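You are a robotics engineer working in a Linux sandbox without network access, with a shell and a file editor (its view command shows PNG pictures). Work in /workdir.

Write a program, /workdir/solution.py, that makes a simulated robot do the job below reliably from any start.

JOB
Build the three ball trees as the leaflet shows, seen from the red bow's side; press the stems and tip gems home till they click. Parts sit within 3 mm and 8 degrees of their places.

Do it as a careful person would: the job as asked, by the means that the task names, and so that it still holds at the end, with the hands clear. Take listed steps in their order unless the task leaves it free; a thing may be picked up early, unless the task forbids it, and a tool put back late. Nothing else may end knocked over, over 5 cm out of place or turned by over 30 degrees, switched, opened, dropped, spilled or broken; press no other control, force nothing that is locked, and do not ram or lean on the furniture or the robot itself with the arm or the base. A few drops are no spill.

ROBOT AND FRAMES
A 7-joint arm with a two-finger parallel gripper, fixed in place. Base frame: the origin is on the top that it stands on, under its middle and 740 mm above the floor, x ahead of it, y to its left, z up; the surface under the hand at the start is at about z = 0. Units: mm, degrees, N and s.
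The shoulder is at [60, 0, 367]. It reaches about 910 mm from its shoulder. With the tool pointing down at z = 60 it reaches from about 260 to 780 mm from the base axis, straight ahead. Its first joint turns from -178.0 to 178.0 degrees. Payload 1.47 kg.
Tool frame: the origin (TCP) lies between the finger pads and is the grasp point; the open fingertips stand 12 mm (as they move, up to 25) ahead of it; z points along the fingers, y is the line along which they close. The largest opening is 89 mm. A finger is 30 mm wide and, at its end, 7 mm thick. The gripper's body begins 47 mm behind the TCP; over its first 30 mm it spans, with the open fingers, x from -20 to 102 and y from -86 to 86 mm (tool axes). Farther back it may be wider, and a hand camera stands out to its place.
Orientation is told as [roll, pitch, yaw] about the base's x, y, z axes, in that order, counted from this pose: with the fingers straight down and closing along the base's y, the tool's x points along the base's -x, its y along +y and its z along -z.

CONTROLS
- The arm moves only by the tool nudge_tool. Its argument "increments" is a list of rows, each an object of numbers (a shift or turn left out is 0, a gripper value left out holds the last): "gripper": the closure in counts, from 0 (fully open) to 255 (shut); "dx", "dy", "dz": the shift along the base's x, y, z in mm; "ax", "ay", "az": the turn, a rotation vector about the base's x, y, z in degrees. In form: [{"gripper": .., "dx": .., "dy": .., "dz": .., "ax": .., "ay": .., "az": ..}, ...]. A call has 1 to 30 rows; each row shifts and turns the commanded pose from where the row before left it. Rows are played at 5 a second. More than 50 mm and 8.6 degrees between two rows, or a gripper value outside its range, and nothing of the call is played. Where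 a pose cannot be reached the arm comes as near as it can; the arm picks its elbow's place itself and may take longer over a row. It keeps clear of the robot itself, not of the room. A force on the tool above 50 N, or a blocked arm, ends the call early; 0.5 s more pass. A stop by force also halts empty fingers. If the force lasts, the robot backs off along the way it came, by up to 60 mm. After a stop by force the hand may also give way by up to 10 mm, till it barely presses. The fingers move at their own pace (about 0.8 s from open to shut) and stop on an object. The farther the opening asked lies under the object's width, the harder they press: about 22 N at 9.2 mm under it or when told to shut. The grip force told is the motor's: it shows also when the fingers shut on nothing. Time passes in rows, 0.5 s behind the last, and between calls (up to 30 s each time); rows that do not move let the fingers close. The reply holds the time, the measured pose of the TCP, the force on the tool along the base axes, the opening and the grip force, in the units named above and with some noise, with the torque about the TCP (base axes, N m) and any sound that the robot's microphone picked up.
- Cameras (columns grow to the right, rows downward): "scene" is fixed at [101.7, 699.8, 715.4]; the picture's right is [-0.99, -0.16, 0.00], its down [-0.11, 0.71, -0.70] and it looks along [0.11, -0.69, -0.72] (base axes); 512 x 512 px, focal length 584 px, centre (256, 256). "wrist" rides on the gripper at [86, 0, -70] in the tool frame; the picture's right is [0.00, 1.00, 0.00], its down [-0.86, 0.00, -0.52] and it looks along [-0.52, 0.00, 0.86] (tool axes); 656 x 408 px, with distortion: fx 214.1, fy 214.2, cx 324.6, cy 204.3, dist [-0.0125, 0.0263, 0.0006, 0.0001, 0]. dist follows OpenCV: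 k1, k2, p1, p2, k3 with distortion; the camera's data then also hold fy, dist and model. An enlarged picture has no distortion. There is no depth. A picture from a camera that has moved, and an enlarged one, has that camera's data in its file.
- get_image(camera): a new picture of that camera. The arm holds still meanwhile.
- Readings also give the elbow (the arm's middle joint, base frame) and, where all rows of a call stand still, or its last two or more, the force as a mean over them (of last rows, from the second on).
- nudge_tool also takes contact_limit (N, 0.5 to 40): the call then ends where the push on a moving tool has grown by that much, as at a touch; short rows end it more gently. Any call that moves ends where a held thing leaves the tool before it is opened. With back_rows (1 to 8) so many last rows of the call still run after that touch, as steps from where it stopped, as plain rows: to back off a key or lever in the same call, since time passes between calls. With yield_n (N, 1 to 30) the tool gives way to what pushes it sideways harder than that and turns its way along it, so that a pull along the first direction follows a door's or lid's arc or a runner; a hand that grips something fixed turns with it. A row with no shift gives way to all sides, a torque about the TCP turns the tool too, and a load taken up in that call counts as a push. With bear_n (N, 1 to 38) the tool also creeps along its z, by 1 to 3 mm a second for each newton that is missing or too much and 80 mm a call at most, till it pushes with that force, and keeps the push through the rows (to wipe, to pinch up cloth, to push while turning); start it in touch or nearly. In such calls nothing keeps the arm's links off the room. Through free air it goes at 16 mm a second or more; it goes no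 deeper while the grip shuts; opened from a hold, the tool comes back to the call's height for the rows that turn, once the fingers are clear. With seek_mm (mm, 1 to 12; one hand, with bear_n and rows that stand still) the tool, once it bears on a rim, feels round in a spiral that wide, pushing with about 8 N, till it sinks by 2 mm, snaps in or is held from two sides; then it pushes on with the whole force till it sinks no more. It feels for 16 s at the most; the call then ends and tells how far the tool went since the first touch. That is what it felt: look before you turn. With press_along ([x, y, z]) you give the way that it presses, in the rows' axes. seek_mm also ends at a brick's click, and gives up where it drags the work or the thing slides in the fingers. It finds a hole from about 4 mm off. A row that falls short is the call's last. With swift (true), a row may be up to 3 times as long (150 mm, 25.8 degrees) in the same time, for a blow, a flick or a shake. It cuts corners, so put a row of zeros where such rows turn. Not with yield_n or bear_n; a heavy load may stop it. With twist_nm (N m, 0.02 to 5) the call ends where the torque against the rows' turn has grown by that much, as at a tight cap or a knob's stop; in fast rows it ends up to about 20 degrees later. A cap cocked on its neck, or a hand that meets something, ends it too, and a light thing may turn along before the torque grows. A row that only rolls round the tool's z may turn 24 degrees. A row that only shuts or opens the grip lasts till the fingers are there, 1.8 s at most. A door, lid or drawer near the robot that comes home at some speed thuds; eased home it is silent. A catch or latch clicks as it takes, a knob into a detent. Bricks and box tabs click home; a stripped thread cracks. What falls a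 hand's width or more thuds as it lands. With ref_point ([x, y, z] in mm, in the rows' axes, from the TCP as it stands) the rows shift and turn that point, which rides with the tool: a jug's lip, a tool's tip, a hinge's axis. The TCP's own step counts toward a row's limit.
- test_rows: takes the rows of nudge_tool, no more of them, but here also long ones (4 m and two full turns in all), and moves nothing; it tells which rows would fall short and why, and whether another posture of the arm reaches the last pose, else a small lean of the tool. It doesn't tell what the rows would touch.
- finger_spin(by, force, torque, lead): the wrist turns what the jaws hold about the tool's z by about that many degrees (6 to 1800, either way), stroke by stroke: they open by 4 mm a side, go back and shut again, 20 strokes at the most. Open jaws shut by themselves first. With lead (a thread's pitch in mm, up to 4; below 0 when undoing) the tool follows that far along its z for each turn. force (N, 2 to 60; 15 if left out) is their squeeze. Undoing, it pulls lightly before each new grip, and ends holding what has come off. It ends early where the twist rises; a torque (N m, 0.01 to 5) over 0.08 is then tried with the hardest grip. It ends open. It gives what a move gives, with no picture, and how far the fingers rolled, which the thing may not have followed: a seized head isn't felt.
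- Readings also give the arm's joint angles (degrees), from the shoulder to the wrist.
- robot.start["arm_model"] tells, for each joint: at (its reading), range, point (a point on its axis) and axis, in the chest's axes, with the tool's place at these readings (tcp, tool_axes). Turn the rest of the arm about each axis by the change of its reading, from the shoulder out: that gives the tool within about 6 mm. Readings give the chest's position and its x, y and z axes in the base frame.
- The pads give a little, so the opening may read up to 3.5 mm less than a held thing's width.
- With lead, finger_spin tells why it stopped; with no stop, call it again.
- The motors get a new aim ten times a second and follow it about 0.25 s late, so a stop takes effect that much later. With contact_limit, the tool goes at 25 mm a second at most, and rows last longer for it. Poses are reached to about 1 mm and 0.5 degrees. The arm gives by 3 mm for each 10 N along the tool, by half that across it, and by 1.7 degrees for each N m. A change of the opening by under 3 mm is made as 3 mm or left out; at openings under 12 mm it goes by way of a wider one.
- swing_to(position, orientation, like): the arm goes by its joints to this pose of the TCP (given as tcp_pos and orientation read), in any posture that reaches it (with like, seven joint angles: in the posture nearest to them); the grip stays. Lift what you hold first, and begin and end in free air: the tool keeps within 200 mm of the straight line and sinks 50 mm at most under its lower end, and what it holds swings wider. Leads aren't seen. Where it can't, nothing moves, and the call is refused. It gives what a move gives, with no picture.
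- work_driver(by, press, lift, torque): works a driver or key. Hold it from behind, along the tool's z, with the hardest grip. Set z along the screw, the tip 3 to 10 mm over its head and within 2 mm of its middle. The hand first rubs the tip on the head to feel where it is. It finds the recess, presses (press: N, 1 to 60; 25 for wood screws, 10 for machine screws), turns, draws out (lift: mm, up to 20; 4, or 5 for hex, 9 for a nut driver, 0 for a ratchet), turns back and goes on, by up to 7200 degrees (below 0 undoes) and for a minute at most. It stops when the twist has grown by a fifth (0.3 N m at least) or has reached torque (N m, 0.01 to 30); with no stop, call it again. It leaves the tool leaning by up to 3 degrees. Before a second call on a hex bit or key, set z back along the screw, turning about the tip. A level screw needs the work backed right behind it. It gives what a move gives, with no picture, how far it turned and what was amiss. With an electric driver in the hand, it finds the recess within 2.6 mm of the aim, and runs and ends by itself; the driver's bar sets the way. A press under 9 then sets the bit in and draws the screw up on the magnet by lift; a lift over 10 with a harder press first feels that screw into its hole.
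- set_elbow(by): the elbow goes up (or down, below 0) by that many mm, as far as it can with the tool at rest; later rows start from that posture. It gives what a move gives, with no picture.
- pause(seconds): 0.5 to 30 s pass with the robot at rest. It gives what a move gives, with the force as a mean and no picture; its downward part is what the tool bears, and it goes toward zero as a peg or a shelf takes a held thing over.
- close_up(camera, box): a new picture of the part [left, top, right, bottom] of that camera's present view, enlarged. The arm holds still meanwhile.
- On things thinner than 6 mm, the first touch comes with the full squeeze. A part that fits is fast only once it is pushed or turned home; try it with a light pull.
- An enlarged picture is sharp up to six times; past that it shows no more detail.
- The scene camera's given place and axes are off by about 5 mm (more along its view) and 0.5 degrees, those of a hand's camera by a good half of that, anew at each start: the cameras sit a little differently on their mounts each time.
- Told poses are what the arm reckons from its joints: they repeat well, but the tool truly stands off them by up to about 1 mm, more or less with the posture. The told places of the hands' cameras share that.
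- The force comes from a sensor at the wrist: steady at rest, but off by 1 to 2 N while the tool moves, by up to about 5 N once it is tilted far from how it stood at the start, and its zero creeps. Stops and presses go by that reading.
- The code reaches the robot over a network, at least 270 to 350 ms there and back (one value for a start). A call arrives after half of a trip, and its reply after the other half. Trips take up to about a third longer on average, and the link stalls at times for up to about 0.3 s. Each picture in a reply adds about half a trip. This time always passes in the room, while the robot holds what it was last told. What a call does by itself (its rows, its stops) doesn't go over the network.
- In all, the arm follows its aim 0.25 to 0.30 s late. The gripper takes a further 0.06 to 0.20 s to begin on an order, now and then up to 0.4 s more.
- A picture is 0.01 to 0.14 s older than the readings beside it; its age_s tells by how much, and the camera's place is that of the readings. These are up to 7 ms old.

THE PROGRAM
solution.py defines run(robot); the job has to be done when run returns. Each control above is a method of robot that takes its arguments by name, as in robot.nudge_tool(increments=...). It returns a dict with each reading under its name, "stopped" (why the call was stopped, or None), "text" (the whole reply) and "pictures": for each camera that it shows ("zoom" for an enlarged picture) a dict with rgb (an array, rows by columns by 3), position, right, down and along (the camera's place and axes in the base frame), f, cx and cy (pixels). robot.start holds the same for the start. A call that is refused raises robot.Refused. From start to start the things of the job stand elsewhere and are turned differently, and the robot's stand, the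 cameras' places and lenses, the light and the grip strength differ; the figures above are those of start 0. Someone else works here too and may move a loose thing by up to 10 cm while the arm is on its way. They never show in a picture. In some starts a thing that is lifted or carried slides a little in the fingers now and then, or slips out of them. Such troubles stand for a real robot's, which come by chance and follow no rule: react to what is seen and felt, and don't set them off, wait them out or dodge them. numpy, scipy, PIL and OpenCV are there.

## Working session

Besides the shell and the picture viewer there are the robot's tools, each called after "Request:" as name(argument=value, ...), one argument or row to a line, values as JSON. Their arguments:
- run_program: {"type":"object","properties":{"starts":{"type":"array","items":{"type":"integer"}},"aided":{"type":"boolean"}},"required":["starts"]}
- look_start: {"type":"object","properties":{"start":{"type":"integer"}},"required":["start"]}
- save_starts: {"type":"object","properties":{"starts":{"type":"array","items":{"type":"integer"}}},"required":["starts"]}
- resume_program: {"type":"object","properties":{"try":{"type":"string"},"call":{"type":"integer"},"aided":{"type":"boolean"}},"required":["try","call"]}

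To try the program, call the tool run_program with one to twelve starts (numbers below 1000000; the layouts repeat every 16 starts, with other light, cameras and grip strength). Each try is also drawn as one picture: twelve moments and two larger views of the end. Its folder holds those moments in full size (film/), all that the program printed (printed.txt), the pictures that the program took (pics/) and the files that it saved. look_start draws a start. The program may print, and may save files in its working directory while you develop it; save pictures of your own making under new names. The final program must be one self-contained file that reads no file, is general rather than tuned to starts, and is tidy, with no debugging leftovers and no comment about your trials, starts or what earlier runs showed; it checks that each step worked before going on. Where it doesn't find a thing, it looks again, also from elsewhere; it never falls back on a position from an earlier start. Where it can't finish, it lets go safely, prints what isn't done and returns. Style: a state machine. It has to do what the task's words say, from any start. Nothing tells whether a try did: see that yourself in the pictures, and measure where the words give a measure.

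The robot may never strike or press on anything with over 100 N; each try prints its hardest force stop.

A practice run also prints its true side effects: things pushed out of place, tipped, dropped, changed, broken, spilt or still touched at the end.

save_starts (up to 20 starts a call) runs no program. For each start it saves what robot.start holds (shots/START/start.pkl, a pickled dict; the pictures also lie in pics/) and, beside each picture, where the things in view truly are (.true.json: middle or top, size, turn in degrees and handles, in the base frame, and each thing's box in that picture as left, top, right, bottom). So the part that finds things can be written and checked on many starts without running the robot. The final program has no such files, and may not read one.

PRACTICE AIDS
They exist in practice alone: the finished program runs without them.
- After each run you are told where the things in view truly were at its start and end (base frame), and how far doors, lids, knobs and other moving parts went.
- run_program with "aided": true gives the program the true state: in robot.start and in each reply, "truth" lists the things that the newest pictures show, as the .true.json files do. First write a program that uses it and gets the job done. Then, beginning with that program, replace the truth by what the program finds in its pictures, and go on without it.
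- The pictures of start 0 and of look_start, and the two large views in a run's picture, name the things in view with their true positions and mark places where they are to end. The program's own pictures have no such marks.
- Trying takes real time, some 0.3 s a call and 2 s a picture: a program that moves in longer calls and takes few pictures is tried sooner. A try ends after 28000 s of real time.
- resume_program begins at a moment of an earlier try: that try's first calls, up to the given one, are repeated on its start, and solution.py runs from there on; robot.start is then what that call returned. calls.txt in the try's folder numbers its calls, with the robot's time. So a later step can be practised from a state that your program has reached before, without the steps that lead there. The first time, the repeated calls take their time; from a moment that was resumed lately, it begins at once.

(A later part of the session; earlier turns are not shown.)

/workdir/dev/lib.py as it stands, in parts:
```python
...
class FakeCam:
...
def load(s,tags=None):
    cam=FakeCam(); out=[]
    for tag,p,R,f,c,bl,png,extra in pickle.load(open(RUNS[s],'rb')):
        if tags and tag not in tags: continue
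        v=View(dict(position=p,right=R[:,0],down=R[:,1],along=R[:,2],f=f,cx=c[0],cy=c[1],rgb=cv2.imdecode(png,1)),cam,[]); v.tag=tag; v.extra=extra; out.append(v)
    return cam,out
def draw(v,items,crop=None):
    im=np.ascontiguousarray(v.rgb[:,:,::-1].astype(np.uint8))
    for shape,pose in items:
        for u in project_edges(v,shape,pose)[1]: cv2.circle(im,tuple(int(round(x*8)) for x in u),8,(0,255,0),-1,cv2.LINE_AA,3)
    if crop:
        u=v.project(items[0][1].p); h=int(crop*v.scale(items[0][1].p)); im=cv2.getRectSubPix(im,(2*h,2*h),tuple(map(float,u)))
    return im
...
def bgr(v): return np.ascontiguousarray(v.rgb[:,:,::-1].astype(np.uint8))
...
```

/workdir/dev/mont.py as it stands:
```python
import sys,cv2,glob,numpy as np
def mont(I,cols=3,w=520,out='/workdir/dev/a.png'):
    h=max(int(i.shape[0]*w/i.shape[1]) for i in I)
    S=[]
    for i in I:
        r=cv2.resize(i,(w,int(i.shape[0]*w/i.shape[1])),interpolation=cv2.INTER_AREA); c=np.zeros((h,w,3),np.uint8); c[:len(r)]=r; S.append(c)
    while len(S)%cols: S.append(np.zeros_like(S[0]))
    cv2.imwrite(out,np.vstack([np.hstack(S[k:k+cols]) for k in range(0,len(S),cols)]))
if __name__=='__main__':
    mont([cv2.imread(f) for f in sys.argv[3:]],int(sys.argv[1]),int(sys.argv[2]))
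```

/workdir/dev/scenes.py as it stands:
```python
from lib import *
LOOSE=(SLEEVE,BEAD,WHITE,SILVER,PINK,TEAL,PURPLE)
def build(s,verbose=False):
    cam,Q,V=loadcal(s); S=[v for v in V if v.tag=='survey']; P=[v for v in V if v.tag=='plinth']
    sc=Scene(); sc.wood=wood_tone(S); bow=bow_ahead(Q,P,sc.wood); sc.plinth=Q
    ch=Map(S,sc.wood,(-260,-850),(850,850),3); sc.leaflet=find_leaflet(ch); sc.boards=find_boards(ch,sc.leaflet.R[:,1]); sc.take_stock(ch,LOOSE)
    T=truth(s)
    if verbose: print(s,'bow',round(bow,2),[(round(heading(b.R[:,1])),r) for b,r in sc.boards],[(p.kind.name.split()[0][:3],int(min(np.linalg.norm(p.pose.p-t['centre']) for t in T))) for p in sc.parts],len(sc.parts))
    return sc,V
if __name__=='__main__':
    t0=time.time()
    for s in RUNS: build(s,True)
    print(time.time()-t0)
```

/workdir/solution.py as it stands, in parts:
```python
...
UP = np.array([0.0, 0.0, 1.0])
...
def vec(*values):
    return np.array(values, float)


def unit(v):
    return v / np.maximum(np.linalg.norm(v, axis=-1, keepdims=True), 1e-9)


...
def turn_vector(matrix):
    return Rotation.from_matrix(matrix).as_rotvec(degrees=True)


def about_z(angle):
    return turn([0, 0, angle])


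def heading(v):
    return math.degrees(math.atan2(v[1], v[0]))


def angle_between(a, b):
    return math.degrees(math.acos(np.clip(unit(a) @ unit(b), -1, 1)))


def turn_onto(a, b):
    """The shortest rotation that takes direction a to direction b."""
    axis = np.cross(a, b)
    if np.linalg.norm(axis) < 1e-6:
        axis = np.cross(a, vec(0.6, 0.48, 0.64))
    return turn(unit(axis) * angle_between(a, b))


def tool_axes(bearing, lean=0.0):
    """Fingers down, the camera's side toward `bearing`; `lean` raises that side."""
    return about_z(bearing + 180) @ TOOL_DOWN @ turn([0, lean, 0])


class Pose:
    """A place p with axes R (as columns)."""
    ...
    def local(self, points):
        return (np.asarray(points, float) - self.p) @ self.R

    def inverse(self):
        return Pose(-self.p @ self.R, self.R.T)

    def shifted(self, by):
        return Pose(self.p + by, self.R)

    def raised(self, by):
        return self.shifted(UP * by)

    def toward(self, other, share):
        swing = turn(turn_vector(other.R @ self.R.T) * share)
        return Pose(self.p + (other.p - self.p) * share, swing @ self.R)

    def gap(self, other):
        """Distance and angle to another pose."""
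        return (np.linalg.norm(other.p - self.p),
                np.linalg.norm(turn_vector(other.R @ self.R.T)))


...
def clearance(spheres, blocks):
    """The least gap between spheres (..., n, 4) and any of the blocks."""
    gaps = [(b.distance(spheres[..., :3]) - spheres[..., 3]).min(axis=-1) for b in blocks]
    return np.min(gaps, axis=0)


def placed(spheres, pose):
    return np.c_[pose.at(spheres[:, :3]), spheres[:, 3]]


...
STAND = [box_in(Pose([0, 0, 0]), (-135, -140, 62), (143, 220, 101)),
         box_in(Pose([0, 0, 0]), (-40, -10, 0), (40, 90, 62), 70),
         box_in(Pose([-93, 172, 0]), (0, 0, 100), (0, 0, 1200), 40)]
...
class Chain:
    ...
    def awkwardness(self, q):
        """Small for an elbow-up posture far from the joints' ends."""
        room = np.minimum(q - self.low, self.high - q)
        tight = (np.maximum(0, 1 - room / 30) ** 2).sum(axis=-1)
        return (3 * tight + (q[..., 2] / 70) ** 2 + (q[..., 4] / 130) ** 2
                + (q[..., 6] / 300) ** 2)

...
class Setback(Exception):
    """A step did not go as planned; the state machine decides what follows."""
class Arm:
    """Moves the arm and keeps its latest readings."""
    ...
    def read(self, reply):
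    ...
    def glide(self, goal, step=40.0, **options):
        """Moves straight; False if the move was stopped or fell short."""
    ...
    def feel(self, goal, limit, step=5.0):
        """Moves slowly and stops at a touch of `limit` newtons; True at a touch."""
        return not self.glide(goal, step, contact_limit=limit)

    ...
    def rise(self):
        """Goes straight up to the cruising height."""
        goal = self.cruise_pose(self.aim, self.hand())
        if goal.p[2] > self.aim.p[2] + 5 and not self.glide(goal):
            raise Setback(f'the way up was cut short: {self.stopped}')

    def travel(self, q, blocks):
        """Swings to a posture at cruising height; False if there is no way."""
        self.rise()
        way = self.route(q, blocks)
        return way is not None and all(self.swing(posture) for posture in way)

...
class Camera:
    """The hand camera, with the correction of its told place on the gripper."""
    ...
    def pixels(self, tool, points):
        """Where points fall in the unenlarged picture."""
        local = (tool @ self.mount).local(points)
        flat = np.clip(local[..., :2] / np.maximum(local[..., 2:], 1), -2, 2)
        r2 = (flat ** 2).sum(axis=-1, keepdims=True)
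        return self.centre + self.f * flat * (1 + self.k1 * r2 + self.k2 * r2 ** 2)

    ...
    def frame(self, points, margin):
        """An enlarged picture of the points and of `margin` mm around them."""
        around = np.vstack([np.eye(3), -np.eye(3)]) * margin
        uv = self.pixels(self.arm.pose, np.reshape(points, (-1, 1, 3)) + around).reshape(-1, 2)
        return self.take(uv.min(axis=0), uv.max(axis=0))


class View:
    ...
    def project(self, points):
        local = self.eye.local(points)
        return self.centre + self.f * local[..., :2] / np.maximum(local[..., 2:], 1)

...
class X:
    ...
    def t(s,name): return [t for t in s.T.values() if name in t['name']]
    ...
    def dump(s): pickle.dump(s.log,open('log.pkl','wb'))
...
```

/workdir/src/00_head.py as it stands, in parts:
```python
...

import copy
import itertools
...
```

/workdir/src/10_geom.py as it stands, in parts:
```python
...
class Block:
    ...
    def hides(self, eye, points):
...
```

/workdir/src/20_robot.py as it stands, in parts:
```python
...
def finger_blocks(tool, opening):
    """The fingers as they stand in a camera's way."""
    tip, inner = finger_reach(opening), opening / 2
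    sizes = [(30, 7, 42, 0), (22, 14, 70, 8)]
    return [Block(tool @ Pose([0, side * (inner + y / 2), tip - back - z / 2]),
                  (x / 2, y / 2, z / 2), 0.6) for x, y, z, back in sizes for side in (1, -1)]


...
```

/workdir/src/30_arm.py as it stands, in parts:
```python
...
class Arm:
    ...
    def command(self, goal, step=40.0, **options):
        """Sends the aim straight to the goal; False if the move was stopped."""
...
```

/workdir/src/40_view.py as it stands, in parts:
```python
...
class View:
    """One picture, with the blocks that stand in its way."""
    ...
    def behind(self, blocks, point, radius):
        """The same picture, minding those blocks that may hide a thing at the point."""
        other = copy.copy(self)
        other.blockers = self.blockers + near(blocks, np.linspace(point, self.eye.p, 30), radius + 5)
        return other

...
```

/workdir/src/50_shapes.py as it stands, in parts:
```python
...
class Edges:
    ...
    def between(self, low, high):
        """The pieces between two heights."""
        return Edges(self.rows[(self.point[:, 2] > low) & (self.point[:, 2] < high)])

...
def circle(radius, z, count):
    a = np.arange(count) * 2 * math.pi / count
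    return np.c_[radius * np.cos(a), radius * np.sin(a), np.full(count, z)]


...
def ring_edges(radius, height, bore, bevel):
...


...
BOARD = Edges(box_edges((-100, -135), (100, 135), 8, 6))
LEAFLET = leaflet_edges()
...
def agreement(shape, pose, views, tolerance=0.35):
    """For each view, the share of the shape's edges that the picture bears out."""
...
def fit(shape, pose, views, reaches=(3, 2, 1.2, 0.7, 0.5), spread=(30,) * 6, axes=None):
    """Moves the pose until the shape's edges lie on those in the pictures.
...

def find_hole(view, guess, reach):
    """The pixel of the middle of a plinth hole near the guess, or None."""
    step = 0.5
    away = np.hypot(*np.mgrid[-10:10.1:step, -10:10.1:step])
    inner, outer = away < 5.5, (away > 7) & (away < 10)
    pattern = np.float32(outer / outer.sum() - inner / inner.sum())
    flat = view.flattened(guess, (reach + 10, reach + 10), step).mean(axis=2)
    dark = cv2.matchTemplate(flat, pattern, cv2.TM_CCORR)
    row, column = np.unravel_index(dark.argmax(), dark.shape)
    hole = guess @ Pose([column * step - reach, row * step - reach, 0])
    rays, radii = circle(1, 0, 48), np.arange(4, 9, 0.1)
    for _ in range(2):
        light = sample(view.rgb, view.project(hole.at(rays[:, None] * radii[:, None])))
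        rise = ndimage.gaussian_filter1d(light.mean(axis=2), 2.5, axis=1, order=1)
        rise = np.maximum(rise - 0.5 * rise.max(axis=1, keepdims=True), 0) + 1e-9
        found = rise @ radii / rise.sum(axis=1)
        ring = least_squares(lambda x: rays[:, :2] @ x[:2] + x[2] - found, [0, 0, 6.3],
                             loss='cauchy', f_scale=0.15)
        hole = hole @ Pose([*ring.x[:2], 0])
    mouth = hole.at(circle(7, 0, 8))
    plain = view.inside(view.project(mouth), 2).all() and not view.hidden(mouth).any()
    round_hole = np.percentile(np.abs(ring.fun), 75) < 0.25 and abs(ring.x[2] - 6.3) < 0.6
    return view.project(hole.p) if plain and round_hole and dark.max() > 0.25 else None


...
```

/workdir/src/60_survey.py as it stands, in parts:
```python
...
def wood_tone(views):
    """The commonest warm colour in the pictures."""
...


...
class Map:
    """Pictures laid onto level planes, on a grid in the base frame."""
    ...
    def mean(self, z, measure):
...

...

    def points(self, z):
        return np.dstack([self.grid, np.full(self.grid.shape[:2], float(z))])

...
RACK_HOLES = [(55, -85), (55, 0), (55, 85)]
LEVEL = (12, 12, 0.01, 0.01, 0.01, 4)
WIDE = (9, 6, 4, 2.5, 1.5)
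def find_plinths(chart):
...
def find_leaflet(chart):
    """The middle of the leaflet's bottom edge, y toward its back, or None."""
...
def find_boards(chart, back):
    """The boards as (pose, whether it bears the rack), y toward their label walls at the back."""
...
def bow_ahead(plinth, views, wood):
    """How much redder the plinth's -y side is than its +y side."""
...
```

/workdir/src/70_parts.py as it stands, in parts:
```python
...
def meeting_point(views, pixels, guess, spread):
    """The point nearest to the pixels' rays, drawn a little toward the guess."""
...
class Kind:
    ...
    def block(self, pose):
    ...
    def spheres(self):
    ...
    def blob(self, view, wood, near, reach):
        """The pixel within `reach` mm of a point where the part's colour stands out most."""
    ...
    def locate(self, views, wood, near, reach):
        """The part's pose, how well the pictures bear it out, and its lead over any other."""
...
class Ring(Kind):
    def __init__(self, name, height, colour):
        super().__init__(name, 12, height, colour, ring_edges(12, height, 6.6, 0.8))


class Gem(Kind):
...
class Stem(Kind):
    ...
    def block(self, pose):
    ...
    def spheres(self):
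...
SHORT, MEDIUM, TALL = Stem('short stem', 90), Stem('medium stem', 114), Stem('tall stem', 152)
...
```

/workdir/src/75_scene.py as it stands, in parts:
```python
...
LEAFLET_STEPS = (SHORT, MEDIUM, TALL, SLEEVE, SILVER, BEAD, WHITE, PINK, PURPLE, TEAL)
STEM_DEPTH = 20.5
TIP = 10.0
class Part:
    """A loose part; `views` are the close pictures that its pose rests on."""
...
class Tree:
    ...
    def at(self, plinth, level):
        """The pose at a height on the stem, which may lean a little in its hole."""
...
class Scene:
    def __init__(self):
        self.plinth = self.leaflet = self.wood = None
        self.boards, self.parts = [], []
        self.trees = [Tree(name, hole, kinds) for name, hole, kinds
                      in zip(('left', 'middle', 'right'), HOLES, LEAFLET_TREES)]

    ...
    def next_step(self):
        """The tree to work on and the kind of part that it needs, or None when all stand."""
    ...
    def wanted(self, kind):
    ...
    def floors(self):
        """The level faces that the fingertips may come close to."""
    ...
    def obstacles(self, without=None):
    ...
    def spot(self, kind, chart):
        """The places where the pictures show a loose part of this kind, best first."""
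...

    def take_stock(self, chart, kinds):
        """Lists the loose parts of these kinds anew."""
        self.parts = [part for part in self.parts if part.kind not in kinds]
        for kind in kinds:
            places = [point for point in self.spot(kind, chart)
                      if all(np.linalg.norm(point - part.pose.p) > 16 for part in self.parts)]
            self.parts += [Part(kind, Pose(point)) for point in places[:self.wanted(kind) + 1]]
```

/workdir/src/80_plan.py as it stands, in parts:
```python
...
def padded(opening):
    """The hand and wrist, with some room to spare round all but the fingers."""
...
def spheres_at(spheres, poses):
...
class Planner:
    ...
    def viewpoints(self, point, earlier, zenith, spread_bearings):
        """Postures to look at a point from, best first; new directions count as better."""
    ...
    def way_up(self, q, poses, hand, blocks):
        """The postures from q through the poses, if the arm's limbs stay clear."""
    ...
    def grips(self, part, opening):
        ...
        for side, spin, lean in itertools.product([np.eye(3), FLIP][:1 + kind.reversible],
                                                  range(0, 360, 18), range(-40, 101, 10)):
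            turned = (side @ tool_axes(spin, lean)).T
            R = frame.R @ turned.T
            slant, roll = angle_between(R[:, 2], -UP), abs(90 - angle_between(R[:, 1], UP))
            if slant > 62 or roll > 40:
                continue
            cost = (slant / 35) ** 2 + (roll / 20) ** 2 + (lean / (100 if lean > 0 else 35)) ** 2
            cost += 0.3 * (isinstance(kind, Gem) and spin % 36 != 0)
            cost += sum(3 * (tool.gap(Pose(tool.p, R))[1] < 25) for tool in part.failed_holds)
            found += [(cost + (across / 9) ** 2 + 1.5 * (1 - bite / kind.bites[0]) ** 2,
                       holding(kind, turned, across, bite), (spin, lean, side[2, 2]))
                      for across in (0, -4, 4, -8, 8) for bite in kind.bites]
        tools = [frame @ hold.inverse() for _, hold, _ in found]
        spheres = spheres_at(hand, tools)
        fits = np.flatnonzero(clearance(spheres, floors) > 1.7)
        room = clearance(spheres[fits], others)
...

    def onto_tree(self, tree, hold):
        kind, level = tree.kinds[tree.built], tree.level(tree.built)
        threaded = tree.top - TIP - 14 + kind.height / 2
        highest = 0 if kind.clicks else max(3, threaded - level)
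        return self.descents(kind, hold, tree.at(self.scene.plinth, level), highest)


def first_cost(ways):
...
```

```bash
cd /workdir; python3 - <<'E'
def sub(f,a,b,n=1):
    s=open(f).read(); assert a in s,(f,a); open(f,'w').write(s.replace(a,b,n))
sub('src/70_parts.py','''ring_edges(12, height, 6.6, 0.8))
''','''ring_edges(12, height, 6.6, 0.8))
        self.bites = np.array([1, 0.7, 0.45]) * (height / 2 - 2)
''')
sub('src/80_plan.py','''            cost += 0.3 * (isinstance''','''            cost += 0.6 * (slant > 5 and lean != 0) + 0.3 * (isinstance''')
sub('src/80_plan.py','''    def onto_tree(''','''    def peephole(self, above, kind, hold, target):
        """A pose near `above` from which the held part leaves the target points in sight."""
        blocks = self.scene.obstacles() + self.scene.floors() + STAND
        hand = np.vstack([padded(self.arm.opening), placed(kind.spheres(), hold)])
        ahead = unit(np.cross(above.R[:, 1], UP))
        shifts = [ahead * x + above.R[:, 1] * y + UP * z for x in range(-60, 76, 15)
                  for y in (0, -20, 20, -40, 40) for z in (0, 12, 25, 45)]
        for shift in sorted(shifts, key=np.linalg.norm):
            pose = above.shifted(shift)
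            eye, uv = (pose @ self.camera.mount).p, self.camera.pixels(pose, target)
            screens = [kind.block(pose @ hold)] + finger_blocks(pose, self.arm.opening)
            if (np.abs(uv - self.camera.centre) > (280, 180)).any() \\
                    or any(block.hides(eye, target).any() for block in screens):
                continue
            way = [above.raised(shift[2]).toward(pose, share) for share in (0.25, 0.5, 0.75, 1)]
            if clearance(spheres_at(hand, way), blocks).min() > 2 \\
                    and self.way_up(self.arm.q, [self.arm.pose, pose], hand, blocks) is not None:
                return pose
        return above

    def onto_tree(''')
sub('src/75_scene.py','''    def take_stock(self, chart, kinds):
        """Lists the loose parts of these kinds anew."""
        self.parts = [part for part in self.parts if part.kind not in kinds]
        for kind in kinds:
''','''    def take_stock(self, chart):
        """Lists the loose rings, balls and gems in the chart's area anew."""
        self.parts = [part for part in self.parts
                      if isinstance(part.kind, Stem) or not chart.covers(part.pose.p)]
        for kind in LEAFLET_STEPS:
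            if isinstance(kind, Stem) or not self.wanted(kind):
                continue
''')
sub('src/75_scene.py','''            places = [point for point in self.spot(kind, chart)
                      if all(np.linalg.norm(point - part.pose.p) > 16 for part in self.parts)]
''','''            taken = [part.pose.p for part in self.parts] + self.mistakes[kind]
            places = [point for point in self.spot(kind, chart)
                      if all(np.linalg.norm(point - other) > 16 for other in taken)]
''')
sub('src/75_scene.py','''        self.boards, self.parts = [], []
''','''        self.boards, self.parts = [], []
        self.mistakes = collections.defaultdict(list)
''')
sub('src/00_head.py','import copy','import collections\nimport copy')
sub('src/60_survey.py','''    def points(self, z):''','''    def covers(self, point):
        inside = (point[:2] > self.grid[0, 0] + 15) & (point[:2] < self.grid[-1, -1] - 15)
        return inside.all() and any(view.inside(view.project(point), 20) for view in self.views)

    def points(self, z):''')
sub('dev/scenes.py','take_stock(ch,LOOSE)','take_stock(ch)')
sub('src/50_shapes.py','''def find_hole(''','''def best_fit(shape, guesses, views, reaches=(2, 1.2, 0.7, 0.5), **priors):
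    """The best of the fits from several guesses, and how well it is borne out."""
    poses = [fit(shape, guess, views, reaches, **priors) for guess in guesses]
    shares = [agreement(shape, pose, views).mean() for pose in poses]
    return poses[np.argmax(shares)], max(shares)


def find_hole(''')
E
cat > src/90_job.py <<'E'
# --------------------------------------------------------------------------
# The job
# --------------------------------------------------------------------------

class Missing(Setback):
    """A part is not where it was thought to be."""


class Builder:
    """The state machine. Each state is a method that returns the next state."""

    def __init__(self, robot):
        self.robot = robot
        self.arm = Arm(robot)
        self.camera = Camera(self.arm)
        self.scene = Scene()
        self.planner = Planner(self.arm, self.camera, self.scene)
        self.tree = self.part = self.hold = self.plan = self.trouble = None
        self.overview = []
        self.tries = collections.Counter()

    def run(self):
        state = self.survey
        while state is not None:
            try:
                state = state()
            except (Setback, self.robot.Refused) as trouble:
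                print(f'{state.__name__}: {trouble}')
                self.trouble, state = trouble, self.give_up

    # ---- looking

    def look(self, points, margin, earlier=(), zenith=28, spread_bearings=False):
        """A picture of the points from a direction unlike the earlier ones."""
        middle = np.reshape(points, (-1, 3)).mean(axis=0)
        postures = self.planner.viewpoints(middle, earlier, zenith, spread_bearings)
        for q in itertools.islice(postures, 8):
            if self.arm.travel(q, self.scene.obstacles()):
                return self.camera.frame(points, margin)
        raise Setback('there is no place to look from')

    def sweep(self, facings, side):
        """Pictures of the bench from an arc round the base."""
        arm, views = self.arm, []
        if heading(arm.pose.p - arm.chain.shoulder) > np.mean(facings):
            facings = facings[::-1]
        for facing in facings:
            place = arm.chain.shoulder * (1, 1, 0) + about_z(facing) @ vec(340, 0, 400)
            _, q = arm.chain.postures([Pose(place, tool_axes(facing + 90 * side, 15))], False)
            if len(q) and arm.travel(q[arm.chain.awkwardness(q).argmin()], self.scene.obstacles()):
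                views.append(self.camera.take(vec(200, 14), vec(545, 229)))
        return views

    def chart(self, views, step=3):
        return Map(views, self.scene.wood, (-330, -850), (850, 850), step)

    def survey(self):
        arm, scene = self.arm, self.scene
        out = np.linalg.norm(arm.pose.p[:2])
        arm.glide(Pose([*arm.pose.p[:2] * min(1, 420 / out), max(380, arm.pose.p[2])], arm.pose.R))
        self.overview = self.sweep(range(-100, 101, 20), 1)
        scene.wood = wood_tone(self.overview)
        chart = self.chart(self.overview, 4)
        scene.leaflet = find_leaflet(chart)
        back = vec(1, 0, 0) if scene.leaflet is None else scene.leaflet.R[:, 1]
        scene.boards = find_boards(chart, back)
        self.plinths = find_plinths(chart)
        return self.calibrate

    def calibrate(self):
        scene = self.scene
        for guess in self.plinths:
            corners = guess.at([(x, y, 0) for x in (-120, 120) for y in (-40, 40)])
            views = []
            for count in range(1, 10):
                views.append(self.look(corners, 4, views, 25, spread_bearings=True))
                plinth = calibrate(self.camera, guess, views) if count >= 6 else None
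                bow = 0 if plinth is None else bow_ahead(plinth, views, scene.wood)
                if abs(bow) > 0.15:
                    scene.plinth = plinth @ Pose([0, 0, 0], about_z(0 if bow > 0 else 180))
                    print('plinth', scene.plinth.p, heading(scene.plinth.R[:, 0]), bow, count, self.camera.correction.p)
                    return self.take_stock
        raise Setback('the plinth was not found')

    def take_stock(self):
        scene = self.scene
        if scene.leaflet is not None:
            scene.leaflet = fit(LEAFLET, scene.leaflet, self.overview, WIDE, LEVEL)
        scene.boards = [(fit(BOARD, board, self.overview, WIDE, LEVEL), has_rack)
                        for board, has_rack in scene.boards]
        scene.take_stock(self.chart(self.overview))
        for board in (board for board, has_rack in scene.boards if has_rack):
            feet = board.at([(x, y, scene.table + 8) for x, y in RACK_HOLES])
            views = []
            for _ in range(2):
                views.append(self.look(np.vstack([feet + UP * 30, feet + UP * 140]), 10, views, 30))
            for kind in (SHORT, MEDIUM, TALL):
                poses = [fit(kind.shape.between(22 - kind.height / 2, kind.height),
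                             Pose(foot + UP * kind.height / 2), views, spread=(4, 4, 0.3, 1, 1, 0.01))
                         for foot in feet]
                shares = [agreement(kind.head, pose, views).mean() for pose in poses]
                print(kind.name, np.array(shares))
                if max(shares) > 0.3:
                    scene.parts.append(Part(kind, poses[np.argmax(shares)], views))
        print([(p.kind.name, p.pose.p.round()) for p in scene.parts])
        return self.choose

    # ---- one part after the other

    def choose(self):
        step = self.scene.next_step()
        if step is None:
            return self.review
        self.tree, kind = step
        self.part = next((part for part in self.scene.parts if part.kind is kind), None)
        if self.part is None:
            raise Missing(f'no {kind.name} was found')
        print('---', kind.name, self.tree.name)
        return self.prepare if self.part.views else self.inspect

    def unhidden(self, view, part):
        return view.behind(self.scene.obstacles(part) + STAND, part.pose.p, part.kind.bound)

    def inspect(self):
        part, kind, wood = self.part, self.part.kind, self.scene.wood
        views = []
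        for count in range(1, 6):
            view = self.look(part.pose.p, kind.bound + 20, views, 28 if count < 3 else 45)
            views.append(self.unhidden(view, part))
            if kind.blob(view, wood, part.pose.p, 16)[1] < 0.12:
                raise Missing(f'the {kind.name} is not where it was')
            if count > 1:
                pose, support, lead = kind.locate(views[-3:], wood, part.pose.p, 14)
                print('  located', pose.p, angle_between(pose.axis, UP).round(), round(support, 2), round(lead, 2))
                if support > 0.56 and lead > 0.05:
                    part.pose, part.views = pose, views[-3:]
                    return self.prepare
        raise Missing(f'the {kind.name} could not be made out')

    def prepare(self):
        self.plan = self.planner.pick(
            self.part, lambda hold: first_cost(self.planner.onto_tree(self.tree, hold)))
        if self.plan is None:
            raise Setback(f'there is no way to grip the {self.part.kind.name}')
        return self.pick

    def pick(self):
        arm, part, kind = self.arm, self.part, self.part.kind
        way, hold, opening = self.plan
        print('  plan', round(way.cost, 1), hold.p, hold.axis)
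        arm.grip(opening)
        if not arm.travel(way.top, self.scene.obstacles()):
            raise Setback('there is no way to the part')
        arm.glide(way.gate)
        grip = part.pose.at((0, 0, kind.grip_z))
        view = self.unhidden(self.camera.frame(grip, kind.radius + 22), part)
        seen, support = best_fit(kind.shape, [part.pose], [view], spread=(2, 2, 0.2, 1, 1, 1))
        print('  gate', seen.p - part.pose.p, round(support, 2))
        if support < 0.4:
            raise Missing(f'the {kind.name} has moved')
        goal = way.goal.shifted(seen.at((0, 0, kind.grip_z)) - grip)
        if arm.feel(goal, 5) and goal.gap(arm.pose)[0] > 2:
            raise Setback('the fingers met something')
        arm.grip(0)
        print('  gripped', arm.opening, arm.force)
        if abs(arm.opening - 2 * kind.radius) > 3:
            raise Missing(f'the fingers did not close on the {kind.name}')
        self.scene.parts.remove(part)
        self.take(hold)
        arm.glide(arm.aim.raised(28), 7)
        arm.rise()
        return self.carry

    def take(self, hold):
        self.hold = hold
        self.arm.load = np.zeros((0, 4)) if hold is None else placed(self.part.kind.spheres(), hold)

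    def see_hold(self, view):
        """Measures how the part sits in the fingers."""
        kind, tool = self.part.kind, self.arm.pose
        pose, support = best_fit(kind.shape, [tool @ self.hold], [view], (3, 2, 1.2, 0.7, 0.5),
                                 spread=(2, 1, 2, 1, 3, 1), axes=tool.R)
        hold = tool.inverse() @ pose
        print('  hold', hold.p - self.hold.p, turn_vector(hold.R @ self.hold.R.T), round(support, 2))
        self.take(hold)

    def carry(self):
        arm = self.arm
        for self.way in itertools.islice(self.planner.onto_tree(self.tree, self.hold), 5):
            if arm.travel(self.way.top, self.scene.obstacles()):
                return self.aim
        raise Setback('there is no way to the tree')

    def tool_at(self, level):
        """The tool's pose that has the held part in line with the tree at this height."""
        seat = self.tree.at(self.scene.plinth, level)
        R = turn_onto(self.way.goal.R @ self.hold.axis, seat.axis) @ self.way.goal.R
        return Pose(seat.p - R @ self.hold.p, R)

    def level(self):
        return self.scene.plinth.local((self.arm.pose @ self.hold).p)[2]

    def aim(self):
        arm, scene, tree, kind = self.arm, self.scene, self.tree, self.part.kind
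        self.release = scene.plinth.local((self.way.goal @ self.hold).p)[2]
        self.mouth = (tree.top if tree.built else 0) + kind.height / 2
        target = tree.at(scene.plinth, tree.top - 5 if tree.built else 0)
        marks = target.at(np.vstack([circle(6, 5, 6), circle(6, -5, 6)]) if tree.built else circle(9, 0, 8))
        above = self.tool_at(self.mouth + 12)
        pose = self.planner.peephole(above, kind, self.hold, marks)
        arm.glide(above.raised(pose.p[2] - above.p[2]))
        arm.glide(pose)
        held = arm.pose @ self.hold
        view = self.camera.frame([target.p, held.at((0, 0, -kind.height / 2)), held.at((0, 0, kind.height / 2 * (tree.built > 0) - 10))], kind.radius + 6)
        self.see_hold(view)
        view = view.behind([kind.block(arm.pose @ self.hold)], target.p, 10)
        if tree.built:
            stem = tree.at(scene.plinth, tree.level(0))
            bare = sum(k.height for k in tree.kinds[1:tree.built]) - tree.level(0)
            head = tree.stem.shape.between(max(bare, tree.stem.height / 2 - 30), 200)
            seen, support = best_fit(head, [stem.shifted(vec(x, y, 0)) for x, y in ((0, 0), (2, 2), (-2, 2), (2, -2), (-2, -2))], [view], spread=(3, 3, 0.05, 0.01, 0.01, 0.01))
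            shift = seen.p - stem.p
        else:
            uv = find_hole(view, target, 5)
            support = uv is not None
            shift = meeting_point([view], [uv], target.p, (30, 30, 0.01)) - target.p if support else 0 * UP
        print('  target', pose.p - above.p, shift, round(support, 2))
        if support < 0.3:
            raise Setback('the tree is not where it was')
        self.shift = shift
        arm.glide(above.raised(pose.p[2] - above.p[2]).shifted(shift))
        return self.lower

    def lower(self):
        arm, tree, kind = self.arm, self.tree, self.part.kind
        clicks = arm.clicks
        arm.glide(self.tool_at(self.mouth + 4).shifted(self.shift))
        rest = arm.force
        halfway = max(self.release, self.mouth - 20)
        touched = arm.feel(self.tool_at(halfway).shifted(self.shift), 6, 3)
        if not touched and halfway > self.release:
            touched = arm.feel(self.tool_at(self.release).shifted(self.shift), 6)
        print('  lowered', touched, 'in', round(self.mouth - self.level(), 1), 'left', round(self.level() - self.release, 1), 'drop', round(self.release - tree.level(tree.built)), arm.force - rest)
        if self.mouth - self.level() < (4 if kind.clicks else TIP + 5):
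            raise Setback('it did not go on')
        if kind.clicks:
            while arm.clicks == clicks and (arm.force - rest)[2] < 32 and self.level() > self.release - 5:
                arm.command(arm.aim.raised(-1.5))
                print('   press', round(self.level() - self.release, 1), arm.force - rest, arm.clicks - clicks)
            arm.command(arm.aim.raised(0.3 * max(0, (arm.force - rest)[2])))
        arm.grip(2 * kind.radius + 12)
        self.take(None)
        tree.built += 1
        arm.rise()
        return self.check

    def check(self):
        scene, tree, kind = self.scene, self.tree, self.part.kind
        seat = tree.at(scene.plinth, tree.level(tree.built - 1))
        views = []
        for _ in range(2):
            views.append(self.look([seat.at((0, 0, z * kind.height / 2)) for z in (-1, 1)], kind.radius + 12, views, 42))
        shape = kind.shape.between(STEM_DEPTH - kind.height / 2, 200) if tree.built == 1 else kind.shape
        seen, support = best_fit(shape, [seat @ Pose([0, 0, 0], about_z(a)) for a in kind.spins], views, (3, 2, 1.2, 0.7, 0.5), spread=(2, 2, 2, 2, 2, 20))
        print('  check', seen.p - seat.p, seen.axis * 57.3, round(support, 2))
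        return self.choose

    def review(self):
        return None

    def give_up(self):
        return None


def run(robot):
    Builder(robot).run()
E
cat > dev/tap.py <<'E'

# ---- dev only
import pickle, time
np.set_printoptions(precision=2, suppress=True, linewidth=200, legacy='1.25')
_log, _take, _read = [], Camera.take, Arm.read
def _keep(self, low, high):
    import sys
    v = _take(self, low, high); f = sys._getframe(1); names = []
    while f and len(names) < 4: names.append(f.f_code.co_name); f = f.f_back
    tag = next((n for n in names if n not in ('frame', 'look', 'sweep')), '?'); b = _B[0]
    _log.append((tag, v.told.p, v.told.R, v.f, v.centre, None, cv2.imencode('.png', v.rgb.astype(np.uint8))[1], dict(
        tool=(self.arm.pose.p, self.arm.pose.R), opening=self.arm.opening, corr=(self.correction.p, self.correction.R),
        kind=b.part and b.part.kind.name, part=b.part and (b.part.pose.p, b.part.pose.R), hold=b.hold and (b.hold.p, b.hold.R),
        plinth=b.scene.plinth and (b.scene.plinth.p, b.scene.plinth.R), tree=b.tree and (b.tree.name, b.tree.built, b.tree.lean), wood=b.scene.wood)))
    print(f'    [{len(_log) - 1} {tag}]')
    return v
def _hear(self, r):
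    _read(self, r); self.clock = r['clock']
    if r.get('heard') and r['heard'] != 'snap': print('    HEARD', r['heard'])
    if r['stopped'] and 'as much as was asked' not in r['stopped']: print('    STOP', r['stopped'])
Camera.take, Arm.read, _B = _keep, _hear, []
def run(robot):
    import sys, io
    t0, out = time.time(), sys.stdout; sys.stdout = open('full.txt', 'w'); _B.append(Builder(robot))
    try: _B[0].run()
    finally:
        sys.stdout.close(); sys.stdout = out; pickle.dump(_log, open('log.pkl', 'wb'))
        L = [l for l in open('full.txt') if not l.startswith((' ', '---', '[', 'plinth', 'short', 'medium', 'tall')) or 'HEARD' in l or 'STOP' in l]
        print(''.join(L[-12:]), [t.built for t in _B[0].scene.trees], 'real', round(time.time() - t0), 'cpu', round(time.process_time()))
E
cat > dev/build.sh <<'E'
#!/bin/bash
cd /workdir; if [ "$1" = final ]; then cat src/*.py > solution.py; else cat src/*.py dev/tap.py > solution.py; fi; python3 -m py_compile solution.py; python3 -m pyflakes solution.py 2>/dev/null; true
E
chmod +x dev/build.sh; dev/build.sh
```

```text
(no output)
```

Request:
run_program(
  starts=[3],
)

```text
start 3: the program ran to its end; ended at 143 s after 81 calls; force stops 0; side effects: tree medium stem is still touched; picture: runs/011_start3/film.png
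truly, at the start (base frame, mm): tree plinth middle [323.0, 31.0, 23.0], turned 54.0 degrees; trunk sleeve middle [117.0, 493.0, 12.0], turned 87.0 degrees; drilled white ball middle [337.0, -286.0, 27.0], turned 78.0 degrees; trunk sleeve middle [279.0, 460.0, 20.0], turned -154.0 degrees; drilled silver ball middle [252.0, -176.0, 32.0], turned -67.0 degrees; spacer bead middle [458.0, -306.0, 15.0], turned -178.0 degrees; drilled white ball middle [234.0, -314.0, 27.0], turned 171.0 degrees; trunk sleeve middle [433.0, 491.0, 20.0], turned 163.0 degrees; drilled silver ball middle [395.0, -183.0, 32.0], turned 177.0 degrees; spacer bead middle [376.0, -365.0, 11.0], turned 63.0 degrees; short stem middle [233.0, 385.0, 53.0], turned -90.0 degrees; tip gem middle [186.0, 407.0, 21.0], turned -100.0 degrees; tall stem middle [318.0, 385.0, 84.0], turned -90.0 degrees; tip gem middle [325.0, 465.0, 21.0], turned 21.0 degrees; medium stem middle [403.0, 385.0, 65.0], turned -90.0 degrees; tip gem middle [381.0, 528.0, 21.0], turned 54.0 degrees
truly, at the end (base frame, mm): tree plinth middle [323.0, 31.0, 23.0], turned 54.0 degrees; trunk sleeve middle [117.0, 493.0, 12.0], turned 87.0 degrees; drilled white ball middle [337.0, -286.0, 27.0], turned 78.0 degrees; trunk sleeve middle [279.0, 460.0, 20.0], turned -154.0 degrees; drilled silver ball middle [252.0, -176.0, 32.0], turned -67.0 degrees; spacer bead middle [458.0, -306.0, 15.0], turned -178.0 degrees; drilled white ball middle [234.0, -314.0, 27.0], turned 171.0 degrees; trunk sleeve middle [433.0, 491.0, 20.0], turned 163.0 degrees; drilled silver ball middle [395.0, -183.0, 32.0], turned 177.0 degrees; spacer bead middle [376.0, -365.0, 11.0], turned 63.0 degrees; short stem middle [273.0, -34.0, 67.0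], turned -150.0 degrees; tip gem middle [186.0, 407.0, 21.0], turned -100.0 degrees; tall stem middle [318.0, 385.0, 84.0], turned -90.0 degrees; tip gem middle [325.0, 465.0, 21.0], turned 21.0 degrees; medium stem middle [369.0, 100.0, 97.0], turned -132.0 degrees; tip gem middle [381.0, 528.0, 21.0], turned 54.0 degrees
lower: it did not go on
 [1, 0, 0] real 58 cpu 14
```

```bash
cd /workdir; grep -v '^    \[' runs/011_start3/full.txt | cut -c1-200; cat >> dev/lib.py <<'E'
KINDS={k.name:k for k in LEAFLET_STEPS}
def runlog(d):
    d=glob.glob(f'/workdir/runs/{d}*')[0] if not d.startswith('/') else d
    out=[]
    for tag,p,R,f,c,_,png,e in pickle.load(open(d+'/log.pkl','rb')):
        cam=FakeCam(); cam.correction=Pose(*e['corr']); tool=Pose(*e['tool'])
        v=View(dict(position=p,right=R[:,0],down=R[:,1],along=R[:,2],f=f,cx=c[0],cy=c[1],rgb=cv2.imdecode(png,1)),cam,finger_blocks(tool,e['opening']))
        v.tag,v.e,v.tool,v.kind,v.wood=tag,e,tool,KINDS.get(e['kind']),e['wood']
        for k in ('part','hold','plinth'): setattr(v,k,e[k] and Pose(*e[k]))
        out.append(v)
    return out
E
cat > dev/show.py <<'E'
from lib import *
import sys
V=runlog(sys.argv[1]); ims=[]
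for a in sys.argv[4:]:
    for i,v in enumerate(V):
        if a==str(i) or a==v.tag:
            im=draw(v,[(v.kind.shape,v.tool@v.hold)]) if v.hold else bgr(v); cv2.putText(im,f'{i} {v.tag}',(4,22),0,.8,(0,255,255),2); ims.append(im)
mont(ims,int(sys.argv[2]),int(sys.argv[3]))
E
cd dev; python3 show.py 011 2 600 pick aim
```

```text
plinth [320.86  33.28  43.11] 54.467306359681864 0.6822821895121224 6 [ 0.01 -0.78 -2.32]
short stem [0.58 0.12 0.17]
medium stem [0.07 0.09 0.57]
tall stem [0.08 0.53 0.03]
[('trunk sleeve', array([432., 491.,  15.])), ('trunk sleeve', array([279., 461.,  15.])), ('trunk sleeve', array([117., 494.,  15.])), ('silver ball', array([ 396., -182.,   34.])), ('silver ball', a
--- short stem left
  plan 2.8 [ 3.99  0.   25.64] [-0.17  0.   -0.98]
  gate [0.25 0.27 0.  ] 0.68
  gripped 12.0 [ 0.5  0.2 -0.5]
  hold [-0.48  0.1  -0.25] [ 0.13 -0.88 -0.02] 0.86
  target [-14.93   1.45   0.  ] [ 0.5  -0.75 -0.  ] 1
  lowered True in 18.2 left 2.3 drop 0 [ 0.  -0.1  0.9]
   press 2.2 [-0.5  0.1  3.4] 0
   press 2.0 [-2.4  0.3 10.3] 0
   press 1.8 [-2.4 -0.8 13.1] 0
   press 1.0 [-4.1  1.6 17.9] 1
  check [0.53 0.02 0.73] [-0.15 -0.45 57.3 ] 0.72
--- medium stem right
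  plan 0.3 [ 0.    0.   37.99] [ 0.  0. -1.]
  gate [ 0.31 -0.18  0.01] 0.77
  gripped 12.0 [ 0.3 -0.6  0. ]
  hold [ 0.43  0.35 -0.01] [0.12 0.47 0.01] 0.93
  target [-14.68  -3.06   0.  ] [ 0.39 -0.67 -0.  ] 1
  lowered True in 2.4 left 18.1 drop 0 [0.2 0.2 0.1]
lower: it did not go on
```

View /workdir/dev/a.png

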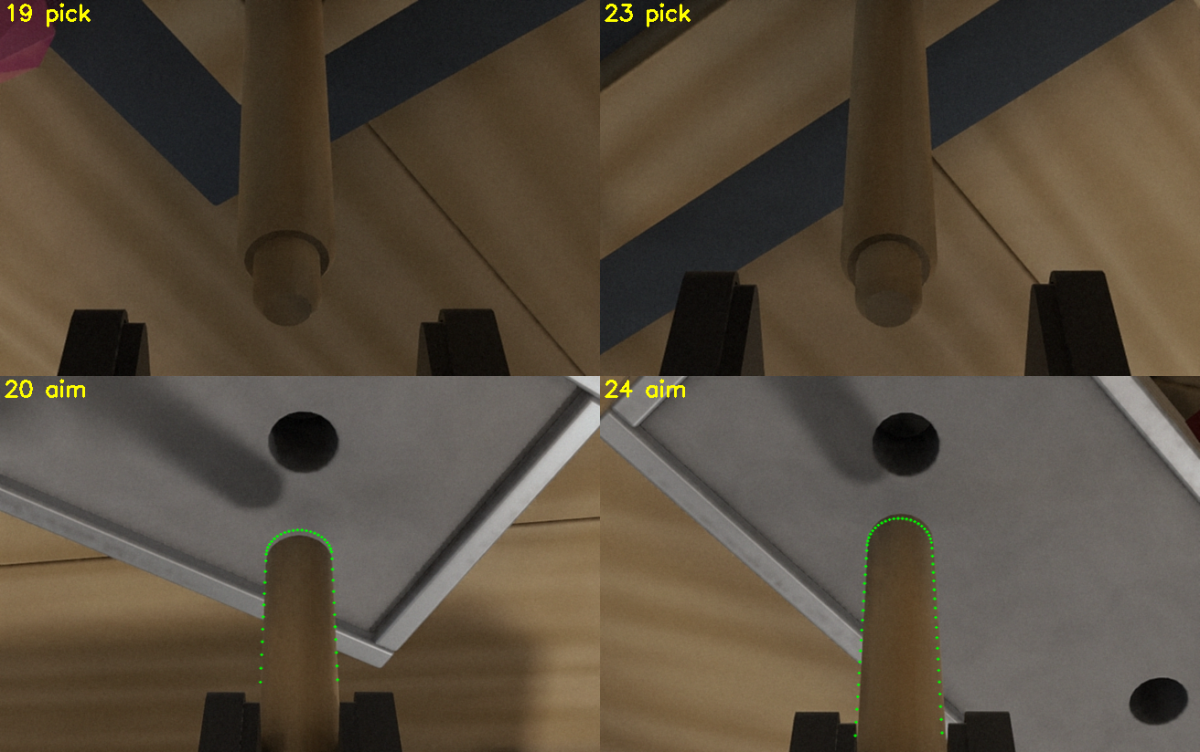

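```bash
cd /workdir; python3 - <<'E'
f='src/90_job.py'; s=open(f).read()
a=s.index("    def lower(self):"); b=s.index("    def check(self):")
s=s[:a]+'''    def lower(self):
        arm, tree, kind = self.arm, self.tree, self.part.kind
        clicks = arm.clicks
        arm.glide(self.tool_at(self.mouth + 4).shifted(self.shift))
        rest, sliding = arm.force, True
        for _ in range(30):
            level, force = self.level(), arm.force - rest
            entered = self.mouth - level > (4 if kind.clicks else TIP + 5)
            print('    low', round(self.mouth - level, 1), 'left', round(level - self.release, 1), force, sliding, arm.clicks - clicks)
            if arm.clicks > clicks or level < self.release + (-4 if kind.clicks else 1) \\
                    or force[2] > (32 if entered and kind.clicks else 11):
                break
            if sliding and level > self.release + 3:
                shallow = self.mouth - level < 15
                way = min(level - self.release, 24) if shallow else level - self.release
                sliding = not arm.feel(arm.aim.raised(-way), 6, 2.5 if shallow else 5)
            else:
                aside = np.clip(force * (0.12, 0.12, 0), -0.6, 0.6)
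                arm.command(arm.aim.shifted(aside - UP * 1.5))
                sliding = (arm.force - rest)[2] < 2.5 and level - self.level() > 1
        print('  lowered in', round(self.mouth - level, 1), 'left', round(level - self.release, 1), 'drop', round(level - tree.level(tree.built)), force, arm.clicks - clicks, _)
        if force[2] > 3:
            arm.command(arm.aim.raised(0.3 * force[2]))
        if not entered:
            raise Setback('it did not go on')
        arm.grip(2 * kind.radius + 12)
        self.take(None)
        tree.built += 1
        arm.rise()
        return self.check

'''+s[b:]
open(f,'w').write(s)
E
sed -i 's/^STEM_DEPTH = 20.5/STEM_DEPTH = 20.0/' src/75_scene.py; dev/build.sh
```

```text
(no output)
```

Request:
run_program(
  starts=[3],
)

```text
start 3: the program ran to its end; ended at 764 s after 456 calls; force stops 0; side effects: none; picture: runs/012_start3/film.png
truly, at the start (base frame, mm): tree plinth middle [323.0, 31.0, 23.0], turned 54.0 degrees; trunk sleeve middle [117.0, 493.0, 12.0], turned 87.0 degrees; drilled white ball middle [337.0, -286.0, 27.0], turned 78.0 degrees; trunk sleeve middle [279.0, 460.0, 20.0], turned -154.0 degrees; drilled silver ball middle [252.0, -176.0, 32.0], turned -67.0 degrees; spacer bead middle [458.0, -306.0, 15.0], turned -178.0 degrees; drilled white ball middle [234.0, -314.0, 27.0], turned 171.0 degrees; trunk sleeve middle [433.0, 491.0, 20.0], turned 163.0 degrees; drilled silver ball middle [395.0, -183.0, 32.0], turned 177.0 degrees; spacer bead middle [376.0, -365.0, 11.0], turned 63.0 degrees; short stem middle [233.0, 385.0, 53.0], turned -90.0 degrees; tip gem middle [186.0, 407.0, 21.0], turned -100.0 degrees; tall stem middle [318.0, 385.0, 84.0], turned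 -90.0 degrees; tip gem middle [325.0, 465.0, 21.0], turned 21.0 degrees; medium stem middle [403.0, 385.0, 65.0], turned -90.0 degrees; tip gem middle [381.0, 528.0, 21.0], turned 54.0 degrees
truly, at the end (base frame, mm): tree plinth middle [323.0, 31.0, 23.0], turned 54.0 degrees; trunk sleeve middle [368.0, 99.0, 54.0], turned 15.0 degrees; drilled white ball middle [273.0, -34.0, 85.0], turned 109.0 degrees; trunk sleeve middle [272.0, -34.0, 54.0], turned 163.0 degrees; drilled silver ball middle [368.0, 100.0, 90.0], turned 34.0 degrees; spacer bead middle [321.0, 33.0, 121.0], turned -1.0 degrees; drilled white ball middle [320.0, 32.0, 146.0], turned -53.0 degrees; trunk sleeve middle [320.0, 33.0, 54.0], turned 8.0 degrees; drilled silver ball middle [321.0, 33.0, 90.0], turned -159.0 degrees; spacer bead middle [369.0, 99.0, 121.0], turned 177.0 degrees; tip gem middle [273.0, -34.0, 117.0], turned 70.0 degrees; tip gem middle [320.0, 33.0, 179.0], turned -45.0 degrees; tip gem middle [368.0, 99.0, 142.0], turned -6.0 degrees; leaflet middle [554.0, 94.0, 133.0], turned -91.0 degrees; ball board middle [334.0, -262.0, 18.0], turned -82.0 degrees; stem board middle [318.0, 440.0, 18.0], turned -90.0 degrees
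 [4, 6, 5] real 347 cpu 62
```

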